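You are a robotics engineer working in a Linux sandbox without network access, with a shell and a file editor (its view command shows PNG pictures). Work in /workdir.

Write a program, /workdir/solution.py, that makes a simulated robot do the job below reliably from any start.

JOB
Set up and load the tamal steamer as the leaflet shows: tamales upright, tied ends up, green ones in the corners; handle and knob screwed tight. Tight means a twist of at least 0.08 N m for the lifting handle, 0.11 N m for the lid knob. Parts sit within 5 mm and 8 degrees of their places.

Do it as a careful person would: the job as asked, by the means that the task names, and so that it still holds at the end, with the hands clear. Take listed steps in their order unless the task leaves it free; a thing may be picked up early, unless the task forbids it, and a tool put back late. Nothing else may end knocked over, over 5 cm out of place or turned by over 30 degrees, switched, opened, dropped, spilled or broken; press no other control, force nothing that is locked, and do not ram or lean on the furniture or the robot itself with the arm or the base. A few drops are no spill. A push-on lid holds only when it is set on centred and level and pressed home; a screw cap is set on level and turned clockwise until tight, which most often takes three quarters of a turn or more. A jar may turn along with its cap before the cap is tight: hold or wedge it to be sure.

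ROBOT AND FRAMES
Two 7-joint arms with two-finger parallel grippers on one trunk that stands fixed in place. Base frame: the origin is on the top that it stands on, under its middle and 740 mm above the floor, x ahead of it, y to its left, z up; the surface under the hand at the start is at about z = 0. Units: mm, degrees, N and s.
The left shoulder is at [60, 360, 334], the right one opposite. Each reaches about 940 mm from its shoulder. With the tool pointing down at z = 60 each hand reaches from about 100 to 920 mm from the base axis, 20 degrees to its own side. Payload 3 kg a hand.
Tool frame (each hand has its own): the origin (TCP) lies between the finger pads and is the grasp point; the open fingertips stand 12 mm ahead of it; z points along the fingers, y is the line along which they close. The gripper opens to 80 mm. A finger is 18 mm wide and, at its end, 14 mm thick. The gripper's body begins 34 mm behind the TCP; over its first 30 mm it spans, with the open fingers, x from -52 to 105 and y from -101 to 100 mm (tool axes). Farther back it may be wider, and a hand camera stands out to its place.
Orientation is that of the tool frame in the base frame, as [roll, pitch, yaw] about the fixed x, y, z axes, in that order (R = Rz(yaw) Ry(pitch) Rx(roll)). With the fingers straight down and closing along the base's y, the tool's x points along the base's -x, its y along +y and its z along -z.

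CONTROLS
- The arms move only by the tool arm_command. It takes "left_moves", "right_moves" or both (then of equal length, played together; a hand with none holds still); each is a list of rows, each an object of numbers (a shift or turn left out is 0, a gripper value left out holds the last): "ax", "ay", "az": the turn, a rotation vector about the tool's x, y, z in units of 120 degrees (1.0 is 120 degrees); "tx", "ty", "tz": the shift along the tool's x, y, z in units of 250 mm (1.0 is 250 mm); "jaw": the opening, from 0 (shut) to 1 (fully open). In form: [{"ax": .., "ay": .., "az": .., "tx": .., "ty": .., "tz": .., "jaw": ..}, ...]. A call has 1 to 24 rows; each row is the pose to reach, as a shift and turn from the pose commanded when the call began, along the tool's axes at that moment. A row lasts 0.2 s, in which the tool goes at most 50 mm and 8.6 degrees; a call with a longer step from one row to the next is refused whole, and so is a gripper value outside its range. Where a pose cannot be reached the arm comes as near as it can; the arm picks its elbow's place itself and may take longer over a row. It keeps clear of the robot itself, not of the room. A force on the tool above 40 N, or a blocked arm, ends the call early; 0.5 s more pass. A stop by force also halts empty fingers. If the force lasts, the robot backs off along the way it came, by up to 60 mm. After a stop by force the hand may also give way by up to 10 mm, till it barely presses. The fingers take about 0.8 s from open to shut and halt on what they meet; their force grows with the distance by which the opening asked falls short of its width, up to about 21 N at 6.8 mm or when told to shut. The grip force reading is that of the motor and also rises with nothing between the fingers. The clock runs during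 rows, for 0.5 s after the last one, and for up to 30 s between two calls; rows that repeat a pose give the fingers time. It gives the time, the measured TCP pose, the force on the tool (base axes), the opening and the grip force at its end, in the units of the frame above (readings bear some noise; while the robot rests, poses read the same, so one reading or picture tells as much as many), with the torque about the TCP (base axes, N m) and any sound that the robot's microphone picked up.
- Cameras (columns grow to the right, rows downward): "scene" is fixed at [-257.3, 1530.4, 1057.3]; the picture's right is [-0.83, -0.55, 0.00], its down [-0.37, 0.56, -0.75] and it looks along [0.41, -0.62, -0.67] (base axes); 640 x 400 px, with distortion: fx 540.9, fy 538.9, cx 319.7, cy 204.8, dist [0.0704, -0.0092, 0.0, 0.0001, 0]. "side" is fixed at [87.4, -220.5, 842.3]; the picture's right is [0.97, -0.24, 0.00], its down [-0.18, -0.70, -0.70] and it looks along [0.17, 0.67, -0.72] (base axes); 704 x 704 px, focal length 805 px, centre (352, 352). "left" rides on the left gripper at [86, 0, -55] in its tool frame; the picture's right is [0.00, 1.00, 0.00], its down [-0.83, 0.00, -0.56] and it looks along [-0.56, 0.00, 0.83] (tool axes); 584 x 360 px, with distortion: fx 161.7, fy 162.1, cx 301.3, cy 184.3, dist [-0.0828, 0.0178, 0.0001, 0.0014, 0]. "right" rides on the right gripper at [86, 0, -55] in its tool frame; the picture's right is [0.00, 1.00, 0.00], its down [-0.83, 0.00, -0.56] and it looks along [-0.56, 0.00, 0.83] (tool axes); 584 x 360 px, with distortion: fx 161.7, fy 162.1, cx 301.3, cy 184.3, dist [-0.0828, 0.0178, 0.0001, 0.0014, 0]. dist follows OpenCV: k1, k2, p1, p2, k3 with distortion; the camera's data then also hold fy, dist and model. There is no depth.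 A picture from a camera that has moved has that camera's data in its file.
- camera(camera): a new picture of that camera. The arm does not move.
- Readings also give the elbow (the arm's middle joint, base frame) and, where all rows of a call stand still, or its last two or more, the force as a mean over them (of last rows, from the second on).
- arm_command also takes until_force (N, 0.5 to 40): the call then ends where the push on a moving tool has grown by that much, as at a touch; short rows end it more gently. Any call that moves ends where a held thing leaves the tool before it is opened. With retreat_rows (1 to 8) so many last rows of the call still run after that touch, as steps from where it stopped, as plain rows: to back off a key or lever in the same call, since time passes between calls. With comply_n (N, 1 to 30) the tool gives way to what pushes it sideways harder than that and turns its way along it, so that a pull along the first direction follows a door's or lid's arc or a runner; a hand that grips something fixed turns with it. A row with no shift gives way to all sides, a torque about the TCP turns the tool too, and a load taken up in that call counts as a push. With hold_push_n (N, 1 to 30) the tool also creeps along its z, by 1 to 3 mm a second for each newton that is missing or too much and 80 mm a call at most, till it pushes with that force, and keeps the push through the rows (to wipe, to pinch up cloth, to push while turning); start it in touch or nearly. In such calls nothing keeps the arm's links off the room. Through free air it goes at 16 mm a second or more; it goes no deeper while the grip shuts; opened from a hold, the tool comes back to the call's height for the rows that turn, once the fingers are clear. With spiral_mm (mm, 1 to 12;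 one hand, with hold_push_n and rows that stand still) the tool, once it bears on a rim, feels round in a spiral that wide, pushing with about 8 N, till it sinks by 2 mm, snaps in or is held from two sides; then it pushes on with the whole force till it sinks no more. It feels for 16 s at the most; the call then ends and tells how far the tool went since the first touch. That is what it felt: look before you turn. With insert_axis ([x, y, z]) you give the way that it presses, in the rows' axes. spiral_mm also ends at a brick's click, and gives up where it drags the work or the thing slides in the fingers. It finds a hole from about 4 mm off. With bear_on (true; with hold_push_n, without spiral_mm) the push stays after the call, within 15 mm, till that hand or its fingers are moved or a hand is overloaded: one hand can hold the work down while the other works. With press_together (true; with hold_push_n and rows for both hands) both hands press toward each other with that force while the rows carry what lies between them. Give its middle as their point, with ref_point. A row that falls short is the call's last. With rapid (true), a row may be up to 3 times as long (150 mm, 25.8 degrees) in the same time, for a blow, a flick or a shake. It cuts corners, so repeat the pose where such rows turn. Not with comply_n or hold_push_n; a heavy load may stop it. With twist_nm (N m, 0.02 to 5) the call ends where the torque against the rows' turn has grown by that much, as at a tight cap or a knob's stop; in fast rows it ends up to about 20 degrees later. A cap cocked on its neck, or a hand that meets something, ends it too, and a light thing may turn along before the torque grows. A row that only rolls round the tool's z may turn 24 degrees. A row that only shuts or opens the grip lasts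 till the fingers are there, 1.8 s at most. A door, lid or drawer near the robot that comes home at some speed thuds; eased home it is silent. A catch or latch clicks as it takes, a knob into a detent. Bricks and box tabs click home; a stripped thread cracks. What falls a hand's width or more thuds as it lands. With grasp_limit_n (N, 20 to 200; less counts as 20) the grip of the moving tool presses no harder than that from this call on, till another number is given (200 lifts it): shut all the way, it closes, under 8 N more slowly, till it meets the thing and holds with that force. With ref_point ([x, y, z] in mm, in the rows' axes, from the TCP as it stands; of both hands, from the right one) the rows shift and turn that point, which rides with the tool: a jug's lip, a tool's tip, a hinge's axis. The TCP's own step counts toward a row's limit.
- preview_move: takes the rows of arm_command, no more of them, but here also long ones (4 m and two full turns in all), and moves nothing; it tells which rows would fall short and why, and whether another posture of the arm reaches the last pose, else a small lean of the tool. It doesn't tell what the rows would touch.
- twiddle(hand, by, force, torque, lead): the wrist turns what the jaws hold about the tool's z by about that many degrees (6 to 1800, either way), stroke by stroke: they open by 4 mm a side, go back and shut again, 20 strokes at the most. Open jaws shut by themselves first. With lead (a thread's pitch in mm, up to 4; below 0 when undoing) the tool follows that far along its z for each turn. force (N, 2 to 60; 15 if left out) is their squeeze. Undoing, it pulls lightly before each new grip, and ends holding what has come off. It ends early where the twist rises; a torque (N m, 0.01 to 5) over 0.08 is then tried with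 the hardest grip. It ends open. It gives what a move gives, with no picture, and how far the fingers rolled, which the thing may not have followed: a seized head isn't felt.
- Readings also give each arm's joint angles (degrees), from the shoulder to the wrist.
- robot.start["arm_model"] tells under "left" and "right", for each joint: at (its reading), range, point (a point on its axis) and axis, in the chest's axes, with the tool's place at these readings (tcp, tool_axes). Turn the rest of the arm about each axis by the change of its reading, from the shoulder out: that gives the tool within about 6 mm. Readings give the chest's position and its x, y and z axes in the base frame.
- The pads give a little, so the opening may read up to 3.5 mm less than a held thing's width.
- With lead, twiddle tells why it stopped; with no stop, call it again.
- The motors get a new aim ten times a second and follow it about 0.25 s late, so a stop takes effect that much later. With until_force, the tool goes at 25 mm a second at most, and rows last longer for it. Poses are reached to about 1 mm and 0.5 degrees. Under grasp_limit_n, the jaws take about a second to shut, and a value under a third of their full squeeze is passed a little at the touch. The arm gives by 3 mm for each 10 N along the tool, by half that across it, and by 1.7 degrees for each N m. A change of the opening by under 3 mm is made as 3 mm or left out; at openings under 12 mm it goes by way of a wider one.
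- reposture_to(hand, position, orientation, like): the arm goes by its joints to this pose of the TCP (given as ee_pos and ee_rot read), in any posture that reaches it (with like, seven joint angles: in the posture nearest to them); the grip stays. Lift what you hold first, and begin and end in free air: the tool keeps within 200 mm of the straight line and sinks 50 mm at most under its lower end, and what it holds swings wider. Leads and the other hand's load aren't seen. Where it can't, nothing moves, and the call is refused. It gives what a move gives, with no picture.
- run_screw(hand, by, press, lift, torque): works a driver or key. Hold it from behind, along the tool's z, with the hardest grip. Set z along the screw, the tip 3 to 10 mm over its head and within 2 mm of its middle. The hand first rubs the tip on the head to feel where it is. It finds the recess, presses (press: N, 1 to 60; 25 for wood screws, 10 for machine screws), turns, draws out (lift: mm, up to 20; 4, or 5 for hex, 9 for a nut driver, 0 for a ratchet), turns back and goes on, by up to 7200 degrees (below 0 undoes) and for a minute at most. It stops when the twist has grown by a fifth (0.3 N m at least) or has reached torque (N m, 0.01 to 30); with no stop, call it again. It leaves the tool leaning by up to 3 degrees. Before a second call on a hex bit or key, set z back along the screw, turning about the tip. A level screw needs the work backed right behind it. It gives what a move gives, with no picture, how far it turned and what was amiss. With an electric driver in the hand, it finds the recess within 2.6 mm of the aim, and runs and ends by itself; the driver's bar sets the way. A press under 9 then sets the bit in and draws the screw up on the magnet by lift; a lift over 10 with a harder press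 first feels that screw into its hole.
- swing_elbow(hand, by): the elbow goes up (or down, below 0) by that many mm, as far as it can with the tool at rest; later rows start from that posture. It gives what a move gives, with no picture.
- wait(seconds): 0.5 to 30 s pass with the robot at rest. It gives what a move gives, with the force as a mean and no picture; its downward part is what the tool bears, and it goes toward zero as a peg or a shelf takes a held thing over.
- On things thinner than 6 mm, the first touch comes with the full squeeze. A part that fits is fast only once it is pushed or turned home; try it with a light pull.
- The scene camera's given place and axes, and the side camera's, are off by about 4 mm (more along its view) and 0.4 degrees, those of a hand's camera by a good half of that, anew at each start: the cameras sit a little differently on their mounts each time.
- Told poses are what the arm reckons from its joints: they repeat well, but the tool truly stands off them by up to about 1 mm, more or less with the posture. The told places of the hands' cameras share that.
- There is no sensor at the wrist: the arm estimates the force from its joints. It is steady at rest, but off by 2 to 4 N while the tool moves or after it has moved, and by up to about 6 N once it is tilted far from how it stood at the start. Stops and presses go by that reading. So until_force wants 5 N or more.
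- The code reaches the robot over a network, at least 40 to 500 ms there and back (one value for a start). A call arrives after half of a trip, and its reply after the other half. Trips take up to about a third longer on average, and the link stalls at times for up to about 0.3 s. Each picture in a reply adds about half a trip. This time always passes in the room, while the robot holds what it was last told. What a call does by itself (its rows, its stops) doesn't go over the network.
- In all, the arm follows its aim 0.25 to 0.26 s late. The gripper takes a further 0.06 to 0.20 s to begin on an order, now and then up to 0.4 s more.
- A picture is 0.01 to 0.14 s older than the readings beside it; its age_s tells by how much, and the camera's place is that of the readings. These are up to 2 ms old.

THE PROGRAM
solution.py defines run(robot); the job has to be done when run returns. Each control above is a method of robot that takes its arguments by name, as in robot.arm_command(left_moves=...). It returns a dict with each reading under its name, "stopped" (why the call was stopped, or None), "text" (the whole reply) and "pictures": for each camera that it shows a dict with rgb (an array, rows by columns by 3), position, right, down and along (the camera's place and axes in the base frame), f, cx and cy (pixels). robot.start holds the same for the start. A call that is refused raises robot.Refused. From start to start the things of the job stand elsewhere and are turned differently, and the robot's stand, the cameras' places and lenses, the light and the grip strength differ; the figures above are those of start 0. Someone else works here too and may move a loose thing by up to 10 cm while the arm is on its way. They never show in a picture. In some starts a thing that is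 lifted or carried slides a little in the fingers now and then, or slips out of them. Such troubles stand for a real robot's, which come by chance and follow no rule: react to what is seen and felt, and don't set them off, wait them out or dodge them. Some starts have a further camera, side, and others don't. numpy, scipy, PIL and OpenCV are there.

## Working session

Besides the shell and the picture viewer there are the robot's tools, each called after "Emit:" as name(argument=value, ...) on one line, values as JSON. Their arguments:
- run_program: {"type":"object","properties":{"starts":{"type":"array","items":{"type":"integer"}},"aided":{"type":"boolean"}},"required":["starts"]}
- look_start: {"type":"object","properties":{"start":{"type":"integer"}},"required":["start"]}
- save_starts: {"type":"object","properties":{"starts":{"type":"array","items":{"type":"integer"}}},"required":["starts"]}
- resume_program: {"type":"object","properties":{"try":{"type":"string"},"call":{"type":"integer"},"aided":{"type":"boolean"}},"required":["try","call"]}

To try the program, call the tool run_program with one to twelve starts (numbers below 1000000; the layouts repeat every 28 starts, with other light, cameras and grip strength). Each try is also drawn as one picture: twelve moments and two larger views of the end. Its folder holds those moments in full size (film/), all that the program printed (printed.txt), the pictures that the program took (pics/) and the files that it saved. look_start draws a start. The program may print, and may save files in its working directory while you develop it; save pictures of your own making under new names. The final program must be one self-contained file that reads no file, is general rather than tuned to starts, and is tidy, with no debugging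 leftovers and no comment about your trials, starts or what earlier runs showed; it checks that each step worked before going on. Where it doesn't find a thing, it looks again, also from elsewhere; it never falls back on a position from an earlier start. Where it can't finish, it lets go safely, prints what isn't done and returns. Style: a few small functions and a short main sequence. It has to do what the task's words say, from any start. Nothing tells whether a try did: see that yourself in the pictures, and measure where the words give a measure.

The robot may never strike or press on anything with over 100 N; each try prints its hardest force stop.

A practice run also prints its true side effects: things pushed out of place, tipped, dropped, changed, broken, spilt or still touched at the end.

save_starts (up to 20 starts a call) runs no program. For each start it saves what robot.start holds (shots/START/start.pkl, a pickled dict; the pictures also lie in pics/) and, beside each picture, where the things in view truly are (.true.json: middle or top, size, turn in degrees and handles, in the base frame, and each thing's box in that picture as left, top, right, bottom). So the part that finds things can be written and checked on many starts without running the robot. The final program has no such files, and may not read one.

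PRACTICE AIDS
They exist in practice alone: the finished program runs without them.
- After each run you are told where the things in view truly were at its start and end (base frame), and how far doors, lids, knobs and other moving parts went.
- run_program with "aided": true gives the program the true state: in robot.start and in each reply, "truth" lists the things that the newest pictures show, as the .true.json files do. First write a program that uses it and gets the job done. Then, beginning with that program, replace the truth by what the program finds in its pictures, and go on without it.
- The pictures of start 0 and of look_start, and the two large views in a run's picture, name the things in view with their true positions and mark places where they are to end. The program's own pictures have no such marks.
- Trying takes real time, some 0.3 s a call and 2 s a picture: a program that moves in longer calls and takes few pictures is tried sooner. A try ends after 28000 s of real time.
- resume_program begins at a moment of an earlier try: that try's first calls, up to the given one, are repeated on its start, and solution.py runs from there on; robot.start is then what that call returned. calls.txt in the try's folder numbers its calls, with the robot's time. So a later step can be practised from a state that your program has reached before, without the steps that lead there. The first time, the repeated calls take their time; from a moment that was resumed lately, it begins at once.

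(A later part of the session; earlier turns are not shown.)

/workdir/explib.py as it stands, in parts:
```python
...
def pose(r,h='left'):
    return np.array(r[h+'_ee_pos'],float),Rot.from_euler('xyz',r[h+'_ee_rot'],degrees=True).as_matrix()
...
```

Emit:
run_program(starts=[3,27,24,10], aided=true)

```text
start 3: the program ran to its end; ended at 263 s after 168 calls; force stops 0; side effects: ts leaf0 broken; picture: runs/077_start3/film.png
truly, at the start (base frame, mm): tamal steamer pot middle [356.0, 555.0, 49.0], turned -88.0 degrees; steaming rack middle [220.0, 939.0, 25.0], turned -105.0 degrees; silver divider middle [340.0, 734.0, 33.0], turned 0.0 degrees; red divider middle [340.0, 802.0, 33.0], turned 0.0 degrees; silver divider middle [340.0, 700.0, 33.0], turned 0.0 degrees; red divider middle [340.0, 768.0, 33.0], turned 0.0 degrees; banana-leaf tamal middle [409.0, 369.0, 28.0], turned -95.0 degrees; banana-leaf tamal middle [407.0, 304.0, 28.0], turned -90.0 degrees; banana-leaf tamal middle [405.0, 231.0, 28.0], turned -93.0 degrees; banana-leaf tamal middle [403.0, 165.0, 28.0], turned -88.0 degrees; corn-husk tamal middle [274.0, 378.0, 28.0], turned -89.0 degrees; corn-husk tamal middle [272.0, 304.0, 28.0], turned -94.0 degrees; corn-husk tamal middle [270.0, 237.0, 28.0], turned -91.0 degrees; corn-husk tamal middle [268.0, 163.0, 28.0], turned -96.0 degrees; domed steamer lid middle [449.0, 933.0, 34.0], turned -95.0 degrees; lifting handle middle [195.0, 780.0, 39.0], turned -90.0 degrees
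truly, at the end (base frame, mm): tamal steamer pot middle [356.0, 555.0, 49.0], turned -88.0 degrees; steaming rack middle [355.0, 554.0, 29.0], turned -105.0 degrees; silver divider middle [340.0, 734.0, 33.0], turned 0.0 degrees; red divider middle [340.0, 802.0, 33.0], turned 0.0 degrees; silver divider middle [340.0, 700.0, 33.0], turned 0.0 degrees; red divider middle [340.0, 768.0, 33.0], turned 0.0 degrees; banana-leaf tamal middle [527.0, 78.0, 49.0], turned -180.0 degrees; banana-leaf tamal middle [407.0, 304.0, 28.0], turned -90.0 degrees; banana-leaf tamal middle [405.0, 231.0, 28.0], turned -93.0 degrees; banana-leaf tamal middle [286.0, 456.0, 17.0], turned 70.0 degrees; corn-husk tamal middle [274.0, 378.0, 28.0], turned -89.0 degrees; corn-husk tamal middle [272.0, 304.0, 28.0], turned -94.0 degrees; corn-husk tamal middle [270.0, 237.0, 28.0], turned -91.0 degrees; corn-husk tamal middle [268.0, 163.0, 28.0], turned -96.0 degrees; domed steamer lid middle [449.0, 933.0, 34.0], turned -95.0 degrees; lifting handle middle [195.0, 780.0, 39.0], turned -90.0 degrees
DROP 0 [403. 444. 181.]
DROP 1 [371. 409. 193.]
Trouble it slipped out of the fingers 
Trouble the hand has no room at the tamal 
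Trouble the hand has no room at the tamal 
FAILED 2

start 27: the program ran to its end; ended at 652 s after 357 calls; force stops 4, the hardest at 40 N; side effects: none; picture: runs/077_start27/film.png
truly, at the start (base frame, mm): tamal steamer pot middle [335.0, 550.0, 49.0], turned -91.0 degrees; steaming rack middle [281.0, 959.0, 25.0], turned -113.0 degrees; silver divider middle [340.0, 734.0, 33.0], turned 0.0 degrees; red divider middle [340.0, 802.0, 33.0], turned 0.0 degrees; silver divider middle [340.0, 700.0, 33.0], turned 0.0 degrees; red divider middle [340.0, 768.0, 33.0], turned 0.0 degrees; banana-leaf tamal middle [353.0, 377.0, 28.0], turned -97.0 degrees; banana-leaf tamal middle [348.0, 312.0, 28.0], turned -92.0 degrees; banana-leaf tamal middle [343.0, 239.0, 28.0], turned -95.0 degrees; banana-leaf tamal middle [338.0, 174.0, 28.0], turned -90.0 degrees; corn-husk tamal middle [219.0, 392.0, 28.0], turned -91.0 degrees; corn-husk tamal middle [213.0, 318.0, 28.0], turned -96.0 degrees; corn-husk tamal middle [208.0, 251.0, 28.0], turned -93.0 degrees; corn-husk tamal middle [202.0, 177.0, 28.0], turned -98.0 degrees; domed steamer lid middle [534.0, 882.0, 34.0], turned -89.0 degrees; lifting handle middle [195.0, 780.0, 39.0], turned -90.0 degrees
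truly, at the end (base frame, mm): tamal steamer pot middle [334.0, 550.0, 49.0], turned -91.0 degrees; steaming rack middle [335.0, 550.0, 29.0], turned -112.0 degrees; silver divider middle [340.0, 734.0, 33.0], turned 0.0 degrees; red divider middle [340.0, 802.0, 33.0], turned 0.0 degrees; silver divider middle [340.0, 700.0, 33.0], turned 0.0 degrees; red divider middle [340.0, 768.0, 33.0], turned 0.0 degrees; banana-leaf tamal middle [419.0, 467.0, 18.0], turned 53.0 degrees; banana-leaf tamal middle [348.0, 311.0, 28.0], turned -94.0 degrees; banana-leaf tamal middle [342.0, 238.0, 28.0], turned -95.0 degrees; banana-leaf tamal middle [468.0, 481.0, 17.0], turned -29.0 degrees; corn-husk tamal middle [219.0, 392.0, 28.0], turned -92.0 degrees; corn-husk tamal middle [213.0, 318.0, 28.0], turned -97.0 degrees; corn-husk tamal middle [208.0, 250.0, 28.0], turned -94.0 degrees; corn-husk tamal middle [202.0, 176.0, 28.0], turned -99.0 degrees; domed steamer lid middle [534.0, 882.0, 34.0], turned -89.0 degrees; lifting handle middle [195.0, 780.0, 39.0], turned -90.0 degrees
DROP 0 [391. 429. 182.]
Trouble no tamal could be stood up 
DROP 1 [390. 420. 182.]
Trouble the grip missed 
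Trouble the hand has no room at the tamal 
Trouble the grip missed 
FAILED 2

start 24: the program ran to its end; ended at 353 s after 201 calls; force stops 0; side effects: ts leaf0 broken; picture: runs/077_start24/film.png
truly, at the start (base frame, mm): tamal steamer pot middle [318.0, 560.0, 49.0], turned -93.0 degrees; steaming rack middle [273.0, 947.0, 25.0], turned -83.0 degrees; silver divider middle [340.0, 734.0, 33.0], turned 0.0 degrees; red divider middle [340.0, 802.0, 33.0], turned 0.0 degrees; silver divider middle [340.0, 700.0, 33.0], turned 0.0 degrees; red divider middle [340.0, 768.0, 33.0], turned 0.0 degrees; banana-leaf tamal middle [398.0, 341.0, 28.0], turned -105.0 degrees; banana-leaf tamal middle [384.0, 277.0, 28.0], turned -100.0 degrees; banana-leaf tamal middle [369.0, 206.0, 28.0], turned -103.0 degrees; banana-leaf tamal middle [355.0, 142.0, 28.0], turned -98.0 degrees; corn-husk tamal middle [268.0, 375.0, 28.0], turned -99.0 degrees; corn-husk tamal middle [252.0, 303.0, 28.0], turned -104.0 degrees; corn-husk tamal middle [237.0, 237.0, 28.0], turned -101.0 degrees; corn-husk tamal middle [221.0, 164.0, 28.0], turned -106.0 degrees; domed steamer lid middle [483.0, 932.0, 34.0], turned -90.0 degrees; lifting handle middle [195.0, 780.0, 39.0], turned -90.0 degrees
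truly, at the end (base frame, mm): tamal steamer pot middle [318.0, 560.0, 49.0], turned -93.0 degrees; steaming rack middle [318.0, 559.0, 29.0], turned -84.0 degrees; silver divider middle [340.0, 734.0, 33.0], turned 0.0 degrees; red divider middle [340.0, 802.0, 33.0], turned 0.0 degrees; silver divider middle [340.0, 700.0, 33.0], turned 0.0 degrees; red divider middle [340.0, 768.0, 33.0], turned 0.0 degrees; banana-leaf tamal middle [398.0, 341.0, 28.0], turned -108.0 degrees; banana-leaf tamal middle [384.0, 277.0, 28.0], turned -100.0 degrees; banana-leaf tamal middle [369.0, 206.0, 28.0], turned -103.0 degrees; banana-leaf tamal middle [471.0, 452.0, 17.0], turned 0.0 degrees; corn-husk tamal middle [268.0, 375.0, 28.0], turned -99.0 degrees; corn-husk tamal middle [252.0, 303.0, 28.0], turned -104.0 degrees; corn-husk tamal middle [237.0, 237.0, 28.0], turned -101.0 degrees; corn-husk tamal middle [221.0, 164.0, 28.0], turned -106.0 degrees; domed steamer lid middle [483.0, 932.0, 34.0], turned -90.0 degrees; lifting handle middle [195.0, 780.0, 39.0], turned -90.0 degrees
DROP 0 [385. 429. 185.]
DROP 1 [347. 426. 188.]
Trouble the fingers met something 
Trouble it slipped out of the fingers 
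Trouble it slipped out of the fingers 
FAILED 2

start 10: the program ran to its end; ended at 800 s after 471 calls; force stops 0; side effects: none; picture: runs/077_start10/film.png
truly, at the start (base frame, mm): tamal steamer pot middle [310.0, 559.0, 49.0], turned -92.0 degrees; steaming rack middle [218.0, 961.0, 25.0], turned -59.0 degrees; silver divider middle [340.0, 734.0, 33.0], turned 0.0 degrees; red divider middle [340.0, 802.0, 33.0], turned 0.0 degrees; silver divider middle [340.0, 700.0, 33.0], turned 0.0 degrees; red divider middle [340.0, 768.0, 33.0], turned 0.0 degrees; banana-leaf tamal middle [347.0, 375.0, 28.0], turned -76.0 degrees; banana-leaf tamal middle [366.0, 312.0, 28.0], turned -71.0 degrees; banana-leaf tamal middle [387.0, 243.0, 28.0], turned -74.0 degrees; banana-leaf tamal middle [405.0, 180.0, 28.0], turned -69.0 degrees; corn-husk tamal middle [216.0, 341.0, 28.0], turned -70.0 degrees; corn-husk tamal middle [237.0, 270.0, 28.0], turned -75.0 degrees; corn-husk tamal middle [257.0, 206.0, 28.0], turned -72.0 degrees; corn-husk tamal middle [278.0, 134.0, 28.0], turned -77.0 degrees; domed steamer lid middle [553.0, 850.0, 34.0], turned -99.0 degrees; lifting handle middle [195.0, 780.0, 39.0], turned -90.0 degrees
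truly, at the end (base frame, mm): tamal steamer pot middle [310.0, 559.0, 49.0], turned -92.0 degrees; steaming rack middle [310.0, 558.0, 29.0], turned -59.0 degrees; silver divider middle [340.0, 734.0, 33.0], turned 0.0 degrees; red divider middle [340.0, 802.0, 33.0], turned 0.0 degrees; silver divider middle [340.0, 700.0, 33.0], turned 0.0 degrees; red divider middle [340.0, 768.0, 33.0], turned 0.0 degrees; banana-leaf tamal middle [347.0, 375.0, 28.0], turned -76.0 degrees; banana-leaf tamal middle [366.0, 312.0, 28.0], turned -71.0 degrees; banana-leaf tamal middle [387.0, 243.0, 28.0], turned -74.0 degrees; banana-leaf tamal middle [299.0, 439.0, 49.0], turned -13.0 degrees; corn-husk tamal middle [216.0, 341.0, 28.0], turned -70.0 degrees; corn-husk tamal middle [237.0, 270.0, 28.0], turned -75.0 degrees; corn-husk tamal middle [257.0, 206.0, 28.0], turned -72.0 degrees; corn-husk tamal middle [278.0, 134.0, 28.0], turned -77.0 degrees; domed steamer lid middle [553.0, 850.0, 34.0], turned -99.0 degrees; lifting handle middle [195.0, 780.0, 39.0], turned -90.0 degrees
DROP 0 [298. 444. 181.]
Trouble no tamal could be stood up 
Trouble no tamal could be stood up 
Trouble no tamal could be stood up 
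FAILED 1
```

```bash
cd /workdir && cat > dv.sh <<'E'
#!/bin/bash
f=$(ls -d /workdir/runs/$(printf %03d ${1%_*})_start${1#*_})/trace.txt
awk '/DROP|on purpose/{f=1} f' $f | grep -E "^!!|# (survey|way|make room|pinch|misplaced)| drag<|lower<drag|swing<make|lower<lay_in|limit at|left the tool" | sed 's/the commanded pose.*//; s/(left hand)//; s/the force on the tool changed by as much as was asked/touch/; s/stopped in row/@/; s/ T [-0-9.]*//; s/ q [-0-9,]*//; s/np.float64//; s/np.int64//; s/\([0-9]\)\.[0-9]*\([],)]\)/\1\2/g; s/ w [0-9.]* [0-9.]*//; s/^ *//' | cut -c1-110 | sed -n "${2:-1},${3:-70}p"
E
chmod +x dv.sh; ./dv.sh 77_3; echo; ./dv.sh 77_24
```

```text
!! DROP 0 [403. 444. 181]
# survey [400, 441, 56, -90, -90, 0]
# way ((-90), 30) 4
# pinch 23.85 24.0 0.1
# pinch 21.71 20.9 5.7
# pinch 20.27 21.1 4.9
# pinch 18.73 20.0 11.9
!! DROP 1 [371. 409. 193]
# survey [407, 368, 30, -4, 1, 0]
# way ((-4), 30) 6
# pinch 23.85 24.2 0.0
# pinch 21.7 22.2 0.1
# pinch 19.56 20.7 5.8
# pinch 18.13 19.8 12.7
# survey [525, 77, 49, -90, -90, 0]
# way ((-90), 30) 1
# pinch 23.85 23.6 0.1
# pinch 21.71 22.7 0.3
233 l jaws<pinch n1 525,76,92.6 y-90 l30 F 0,0,-0.1 @ 1 : the held thing left the tool; 
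!! Trouble it slipped out of the fingers 
# survey [284, 455, 15, 160, 0, 0]
# way None 2
# make room [-0, -13, 0, 38] 209.89
# make room [8, 10, 0, -38] 257.74
# make room [-8, -10, -0, -38] 258.76
# make room [0, 13, -0, 38] 327.02
!! Trouble the hand has no room at the tamal 
# survey [284, 454, 18, 161, -0, 0]
# way None 2
# make room [0, -13, 0, 38] 216.17
# make room [8, 10, 0, -38] 251.45
# make room [-8, -10, -0, -38] 265.05
# make room [-0, 13, -0, 38] 320.75
!! Trouble the hand has no room at the tamal 
!! FAILED 2

!! DROP 0 [385. 429. 185]
# survey [371, 425, 49, -90, -90, 0]
# way ((0), 30) 4
# pinch 23.15 23.8 0.0
# pinch 20.31 20.2 4.9
# pinch 18.69 19.8 5.6
# pinch 17.24 19.4 9.6
!! DROP 1 [347. 426. 188]
# survey [290, 451, 18, 165, 0, 0]
# way None 2
# make room [100, -20, 0, 0] 120.5
217 l lower<drag n15 309,447,52.4 y-90 l30 F -0,-0,1.8 @ 10 : touch; 
218 l lower<drag n8 309,447,52.5 y-90 l30 F -1,-1,1.9 @ 2 : touch; 
224 l drag<make_room n24 410,426,51.3 y-90 l30 F -1,-0,6.0
225 l drag<make_room n1 409,426,58.1 y-90 l30 F 0,0,0.5
226 l drag<make_room n3 409,426,149.7 y-90 l30 F -2,2,0.8
# survey [388, 428, 21, 165, -2, 0]
# way None 4
# make room [60, -20, 0, 0] 15.81
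247 l lower<drag n15 398,425,47.0 y91 l-0 F -1,0,2.3 @ 13 : touch; 
248 l lower<drag n5 398,425,47.0 y91 l-0 F 0,-0,0.2 @ 2 : touch; 
254 l drag<make_room n24 457,406,46.0 y91 l-0 F -1,0,6.6
255 l drag<make_room n1 457,406,51.7 y91 l-0 F 0,0,-0.7
256 l drag<make_room n3 457,406,150.5 y91 l-0 F -1,0,-1.5
# survey [447, 408, 21, 164, -0, 0]
# way None 3
# make room [7, 10, 0, -38] 3.26
279 l swing<make_room n13 472,427,33.3 y-98 l30 F -1,0,1.0
280 l swing<make_room n1 469,421,33.0 y-98 l30 F -1,1,1.2
281 l swing<make_room n3 468,422,143.6 y-98 l30 F -1,2,-0.8
# survey [471, 450, 20, -182, 1, 0]
# way ((-17), 45) 1
!! Trouble the fingers met something 
# survey [398, 341, 28, -15, 2, 0]
# way ((-15), 30) 5
# pinch 23.15 22.7 0.0
324 l jaws<pinch n1 437,330,31.3 y-16 l30 F -2,-0,0.3 @ 1 : the held thing left the tool; 
!! Trouble it slipped out of the fingers 
# survey [397, 341, 30, -16, -1, 0]
# way ((-16), 30) 5
# pinch 23.15 22.7 0.0
# pinch 20.31 20.5 0.1
# pinch 17.49 17.6 9.2
350 l take_upright_tamal<_run n6 437,328,36.8 y-17 l30 F -3,-1,0.1 @ 1 : the held thing left the tool; 
!! Trouble it slipped out of the fingers 
!! FAILED 2
```

```bash
cd /workdir && grep -nE "DROP|pinch|_run n" runs/077_start3/trace.txt | grep -v "travel<\|lower<" | sed 's/ q [-0-9,]*//; s/ T [-0-9.]*//' | cut -c1-125 | sed -n 1,28p; awk '$2>125 && $2<185' runs/077_start3/calls.txt | tr '\n' ';' | sed 's/ s arm_command//g; s/ s camera/c/g'; echo; grep -h "# pinch" runs/077_start27/trace.txt runs/077_start10/trace.txt | tr -d '\n' | sed 's/ *# pinch /; /g'; printf 'def run(robot):\n    robot.wait(seconds=1)\n' > solution.py
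```

```text
74:102 l jaws<pinch n1 443.2,167.0,30.7 y3 l30 F -0.4,-0.6,0.8 w 19.5 13.0
75:   # pinch 17.85 19.5 13.0
76:104 l take_upright_tamal<_run n6 442.7,166.7,118.3 y3 l30 F 0.1,-0.4,-1.3 w 19.5 13.5
100:132 l jaws<pinch n1 524.8,77.5,93.1 y-90 l30 F 0.1,0.7,2.5 w 19.5 14.3
101:   # pinch 17.85 19.5 14.3
106:!! DROP 0 [403. 444. 181.]
123:159 l jaws<pinch n1 400.3,442.0,98.9 y-90 l30 F 0.5,1.6,0.6 w 24.0 0.1
124:   # pinch 23.85 24.0 0.1
125:160 l jaws<pinch n1 400.3,442.0,98.9 y-90 l30 F 0.6,1.7,0.7 w 26.9 0.1
126:161 l jaws<pinch n1 400.3,442.0,98.9 y-90 l30 F 0.3,1.6,0.8 w 20.9 5.7
127:   # pinch 21.71 20.9 5.7
128:162 l jaws<pinch n1 400.3,442.0,98.9 y-90 l30 F 0.5,1.6,0.7 w 24.9 0.3
129:163 l jaws<pinch n1 400.3,442.0,98.8 y-90 l30 F 0.3,1.7,0.9 w 21.1 4.9
130:   # pinch 20.27 21.1 4.9
131:164 l jaws<pinch n1 400.3,441.9,98.8 y-90 l30 F 0.5,1.6,0.8 w 24.1 0.2
132:166 l jaws<pinch n1 400.2,441.9,98.8 y-90 l30 F 0.2,1.5,0.8 w 20.0 11.9
133:   # pinch 18.73 20.0 11.9
138:!! DROP 1 [371. 409. 193.]
152:190 l jaws<pinch n1 449.4,365.4,31.5 y-4 l30 F -0.8,0.2,0.6 w 24.2 0.0
153:   # pinch 23.85 24.2 0.0
154:192 l jaws<pinch n1 449.4,365.4,31.4 y-4 l30 F -0.8,0.2,0.5 w 27.2 0.1
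155:193 l jaws<pinch n1 449.4,365.4,31.4 y-4 l30 F -0.8,0.2,0.6 w 22.2 0.1
156:   # pinch 21.7 22.2 0.1
157:194 l jaws<pinch n1 449.4,365.4,31.4 y-4 l30 F -0.8,0.2,0.6 w 25.2 0.1
158:195 l jaws<pinch n1 449.4,365.4,31.3 y-4 l30 F -0.8,0.0,0.6 w 20.7 5.8
159:   # pinch 19.56 20.7 5.8
160:197 l jaws<pinch n1 449.4,365.4,31.3 y-4 l30 F -0.8,0.2,0.6 w 23.6 0.0
161:198 l jaws<pinch n1 449.5,365.4,31.3 y-4 l30 F -1.0,0.1,0.7 w 19.8 12.7
79 128.3;80 129.1;81 130.6;82 132.2;83 133.4;84 138.0;85 138.9;86 140.2;87 141.2;88 143.6;89 143.7c;90 147.0;91 147.1c;92 148.5;93 148.6c;94 150.3;95 150.4c;96 155.3;97 156.1;98 157.6;99 158.8;100 160.1;101 161.3;102 162.2;103 163.2;104 164.5;105 165.7;106 166.9;107 171.4;108 172.4;109 173.2;110 174.2;111 177.4;112 177.4c;113 181.3;114 181.4c;115 183.3;116 183.4c;
; 17.85 20.2 10.5; 17.85 20.5 12.5; 23.85 26.2 0.0; 21.7 23.2 0.1; 19.56 21.0 5.9; 18.07 20.2 11.1; 23.85 23.5 0.4; 21.74 23.5 0.1; 19.61 21.0 5.9; 18.12 20.5 11.6; 23.85 23.5 0.1; 21.71 23.5 0.1; 19.57 19.5 0.0; 17.42 16.5 0.0; 15.27 17.5 0.0; 13.12 14.5 0.0; 10.97 12.5 0.0; 23.85 23.5 0.0; 21.7 20.5 0.0; 19.55 18.5 0.1; 17.41 17.5 0.0; 15.26 15.0 0.1; 13.12 12.0 0.1; 10.98 10.8 0.0; 17.82 20.0 8.4; 17.82 20.6 9.4
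```

```bash
cd /workdir; ls; wc -l src/*.py; cat solution.py | head -20
```

```text
b1.py
build.py
c1.py
c2.py
c3.py
c4.py
c4o.py
c5.py
c6.py
c7.py
c8.py
c9.py
cov.py
cov2.py
d1.py
d10.py
d11.py
d12.py
d2.py
d3.py
d4.py
d5.py
d6.py
d7.py
d8.py
d9.py
dump.py
dv.sh
e.py
ed.py
endcheck.py
ev.sh
exp
explib.py
f1.py
f2.py
g1.py
g10.py
g2.py
g3.py
g4.py
g5.py
g6.py
g7.py
g8.py
g9.py
geo.py
k1.py
k2.py
k3.py
k4.py
k5.py
k6.py
k7.py
kin.py
knobs.pkl
knobs2.pkl
lay.py
lf.py
lg.py
lg47.py
lidtr.npy
mksites.py
mont.py
mounts.pkl
n1.py
o1.py
o2.py
p1.py
p2.py
p3.py
p4.py
p5.py
p6.py
p7.py
p8.py
pics
poses.pkl
q.py
runs
s1.py
s10.py
s11.py
s12.py
s2.py
s3.py
s4.py
s5.py
s6.py
s7.py
s8.py
s9.py
shots
sites.pkl
sm.sh
solution.py
src
src_029
src_047
src_055
src_058
src_069
src_075
st1.py
start0
strays.pkl
t0.py
t1.py
t10.py
t11.py
t12.py
t2.py
t3.py
t4.py
t5.py
t6.py
t7.py
t8.py
t9.py
tv.sh
tw.sh
up.pkl
v
vt.py
x1.py
z1.py
  216 src/arm.py
   67 src/dev.py
  806 src/job.py
  577 src/see.py
 1666 total
def run(robot):
    robot.wait(seconds=1)
```

```bash
cd /workdir; cat src/arm.py
```

```text
"""Sets up and loads the tamal steamer with the left arm and the camera on its hand."""
from collections import namedtuple
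from contextlib import suppress
from functools import partial
from itertools import product
from types import SimpleNamespace

import cv2
import numpy as np
from scipy.optimize import least_squares
from scipy.spatial.transform import Rotation

UP = np.array([0.0, 0.0, 1.0])
SHOULDER = np.array([60.0, 360.0, 334.0])
CAMERA = np.array([86.0, 0.0, -55.0])
OVERHEAD = 34.0
WALL = 760.0


class Trouble(Exception):
    pass


# Geometry. A pose is (x, y, z, yaw), with pitch and roll if need be; models are lists of convex solids, given by their corners.

def turn(axis, degrees):
    return Rotation.from_euler(axis, degrees, degrees=True).as_matrix()


def heading(yaw):
    return np.array([np.cos(np.radians(yaw)), np.sin(np.radians(yaw)), 0.0])


def bearing(point):
    return np.degrees(np.arctan2(point[1] - SHOULDER[1], point[0] - SHOULDER[0]))


def wrap(angle, middle=0.0, period=360):
    return (angle - middle + period / 2) % period - period / 2 + middle


def at(point, z):
    return np.array([point[0], point[1], z], float)


def apart(one, other):
    return np.hypot(one[0] - other[0], one[1] - other[1])


def tool_axes(yaw, lean, bank=0.0):
    """Fingers down and closing across yaw; lean tips the wrist toward yaw, away from the camera, and bank tips it sideways."""
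    return turn("ZYX", np.stack([yaw, lean, bank], -1)) * [-1, 1, -1]


def overhead(camera, yaw):
    """The tool's pose with which the hand camera looks straight down from that point."""
    return np.asarray(camera, float) - tool_axes(yaw, OVERHEAD) @ CAMERA, yaw, OVERHEAD


def placed(points, pose):
    return points @ turn("ZYX", [*pose[3:], 0, 0, 0][:3]).T + pose[:3]


def tilt(pose):
    return np.degrees(np.arccos(turn("ZYX", pose[3:])[2, 2]))


def circle(radius, z, count=48, depth=None):
    angle = np.arange(count) * 2 * np.pi / count
    return np.c_[radius * np.cos(angle), (depth or radius) * np.sin(angle), np.full(count, z)]


def lathe(*sections, count=48, flatten=1.0):
    return np.vstack([circle(flatten * radius, z, count, radius) for radius, z in sections])


def tube(one, other, radius):
    ball = lathe(*[(radius * np.cos(a), radius * np.sin(a)) for a in (-1.2, -0.6, 0, 0.6, 1.2)], count=12)
    return np.vstack([ball + one, ball + other])


def box(x, y, z, spacing=1000):
    ticks = [np.linspace(low, high, 2 + int((high - low) / spacing)) for low, high in (x, y, z)]
    return np.stack(np.meshgrid(*ticks), -1).reshape(-1, 3)


# Motion

class Arm:
    def __init__(self, robot, side):
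        self.robot, self.side, self.reply = robot, side, robot.start
        self.yaw, self.mount, self.table = 0.0, np.zeros(6), np.full(3, 180.0)
        self.strength, self.taken_at, self.let_go, self.view = None, None, None, None
        self.adopt()

    def read(self, name):
        return self.reply[f"{self.side}_{name}"]

    def measured(self):
        return np.array(self.read("ee_pos"), float), turn("xyz", self.read("ee_rot"))

    def adopt(self, yaw_near=None):
        """Takes the measured pose as the commanded one."""
        self.pos, self.rot = self.measured()
        self.goal = self.pos
        yaw, self.lean, self.bank = Rotation.from_matrix(self.rot * [-1, 1, -1]).as_euler("ZYX", degrees=True)
        self.yaw = wrap(yaw, self.yaw if yaw_near is None else yaw_near)

    def row(self, pos, rot):
        shift = self.rot.T @ (pos - self.pos) / 250
        twist = Rotation.from_matrix(self.rot.T @ rot).as_rotvec(degrees=True) / 120
        return dict(zip(("tx", "ty", "tz", "ax", "ay", "az"), map(float, [*shift, *twist])))

    def send(self, rows, **options):
        self.reply = self.robot.arm_command(**{f"{self.side}_moves": rows}, **options)
        stopped = self.reply["stopped"]
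        if stopped:
            self.adopt()
            if "left the tool" in stopped:
                self.taken_at, self.let_go = None, self.goal
                raise Trouble("it slipped out of the fingers")
        return stopped

    def arrive(self, waypoint):
        """Checks that the waypoint was reached and corrects a share of the error with the next move."""
        self.goal, (self.yaw, self.lean, self.bank) = waypoint[:3], waypoint[3:]
        pos, rot = self.measured()
        aimed = tool_axes(*waypoint[3:])
        gap = Rotation.from_matrix(aimed.T @ rot).as_rotvec(degrees=True)
        if np.linalg.norm(pos - self.goal) > 6 or np.linalg.norm(gap) > 3:
            self.adopt()
            raise Trouble("the arm fell short of a pose")
        self.pos = self.goal + 0.3 * (pos - self.goal)
        self.rot = aimed @ Rotation.from_rotvec(0.3 * gap, degrees=True).as_matrix()

    def move(self, pos=None, yaw=None, lean=None, bank=None, jaw=None, step=40, **options):
        """A straight move. With until_force it tells whether it ended at a touch."""
        here = (self.goal, self.yaw, self.lean, self.bank)
        way = np.hstack([0 * old if new is None else new - old for old, new in zip(here, (pos, yaw, lean, bank))])
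        count = max(1, int(np.ceil(max(np.linalg.norm(way[:3]) / step, np.hypot(abs(way[3]) + abs(way[5]), way[4]) / 7.5))))
        path = [np.hstack(here) + way * (k + 1) / count for k in range(count)]
        if max((p[:3] + HAND @ tool_axes(*p[3:]).T)[:, 0].max() for p in path) > WALL:
            raise Trouble("the wrist would come too near the wall")
        for first in range(0, count, 24):
            part = path[first:first + 24]
            rows = [self.row(p[:3], tool_axes(*p[3:])) for p in part]
            if jaw is not None:
                rows[0]["jaw"] = jaw / 80
            if self.send(rows, **options):
                if "until_force" in options:
                    return True
                raise Trouble("the hand met something on its way")
            self.arrive(part[-1])
        return False

    def rise(self, height):
        if self.goal[2] < height - 2:
            self.move(at(self.goal, height))

    def lower(self, pos, step=5, force=10):
        """A move that ends at a touch; a touch counts when it is felt twice."""
        for _ in range(2):
            if not self.move(pos, step=step, until_force=force):
                return

    def travel(self, pos, yaw=0.0, lean=0.0, bank=0.0, jaw=None, above=210):
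        """Up, across and down; a short way is taken directly, a long one keeps away from the table's far side."""
        if apart(pos, self.goal) > 30 or abs(yaw - self.yaw) > 30:
            self.rise(above)
            over, far = at(pos, max(above, pos[2])), abs(pos[1] - self.goal[1]) > 250
            if far and self.goal[0] > 530:
                self.move(np.r_[450, self.goal[1:]])
            if far and pos[0] > 530:
                self.move(np.r_[450, over[1:]], yaw, lean, bank)
            self.move(over, yaw, lean, bank, jaw)
        if np.linalg.norm(np.r_[pos - self.goal, yaw - self.yaw, lean - self.lean, bank - self.bank]) > 0.05:
            self.move(pos, yaw, lean, bank, jaw)

    def straighten_elbow(self):
        if abs(self.read("joint angles")[2]) > 35:
            with suppress(Trouble):
                self.rise(270)
            neutral = [-bearing(self.goal), 0, 0, 150, 0, 60, self.yaw - bearing(self.goal)]
            with suppress(self.robot.Refused):
                self.reply = self.robot.reposture_to(hand=self.side, position=self.read("ee_pos"), orientation=self.read("ee_rot"),
                                                     like=[float(angle) for angle in neutral])
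            self.adopt()

    def jaws(self, opening, limit=200):
        self.send([{"jaw": opening / 80}], grasp_limit_n=limit)
        return self.read("gripper_width")

    def reach_round(self, pos, slack=2.5):
        """Goes down with the open fingers on either side of a thing."""
        self.lower(pos)
        if np.linalg.norm(self.goal - pos) > slack:
            raise Trouble("the fingers met something")

    def hold(self):
        self.taken_at = (self.goal, self.yaw, self.lean)

    def release(self, margin=10):
        self.taken_at, self.let_go = None, self.goal if self.taken_at else self.let_go
        self.jaws(min(80, self.read("gripper_width") + margin))

    def look(self):
        picture = self.robot.camera(camera=self.side)["pictures"][self.side]
        self.view = View(picture, self.measured(), self.read("gripper_width"), self.mount, self.table)
        return self.view

    def look_down(self, camera, yaw=0.0, above=210):
        self.straighten_elbow()
        self.travel(*overhead(camera, yaw), jaw=80, above=above)
        return self.look()
```

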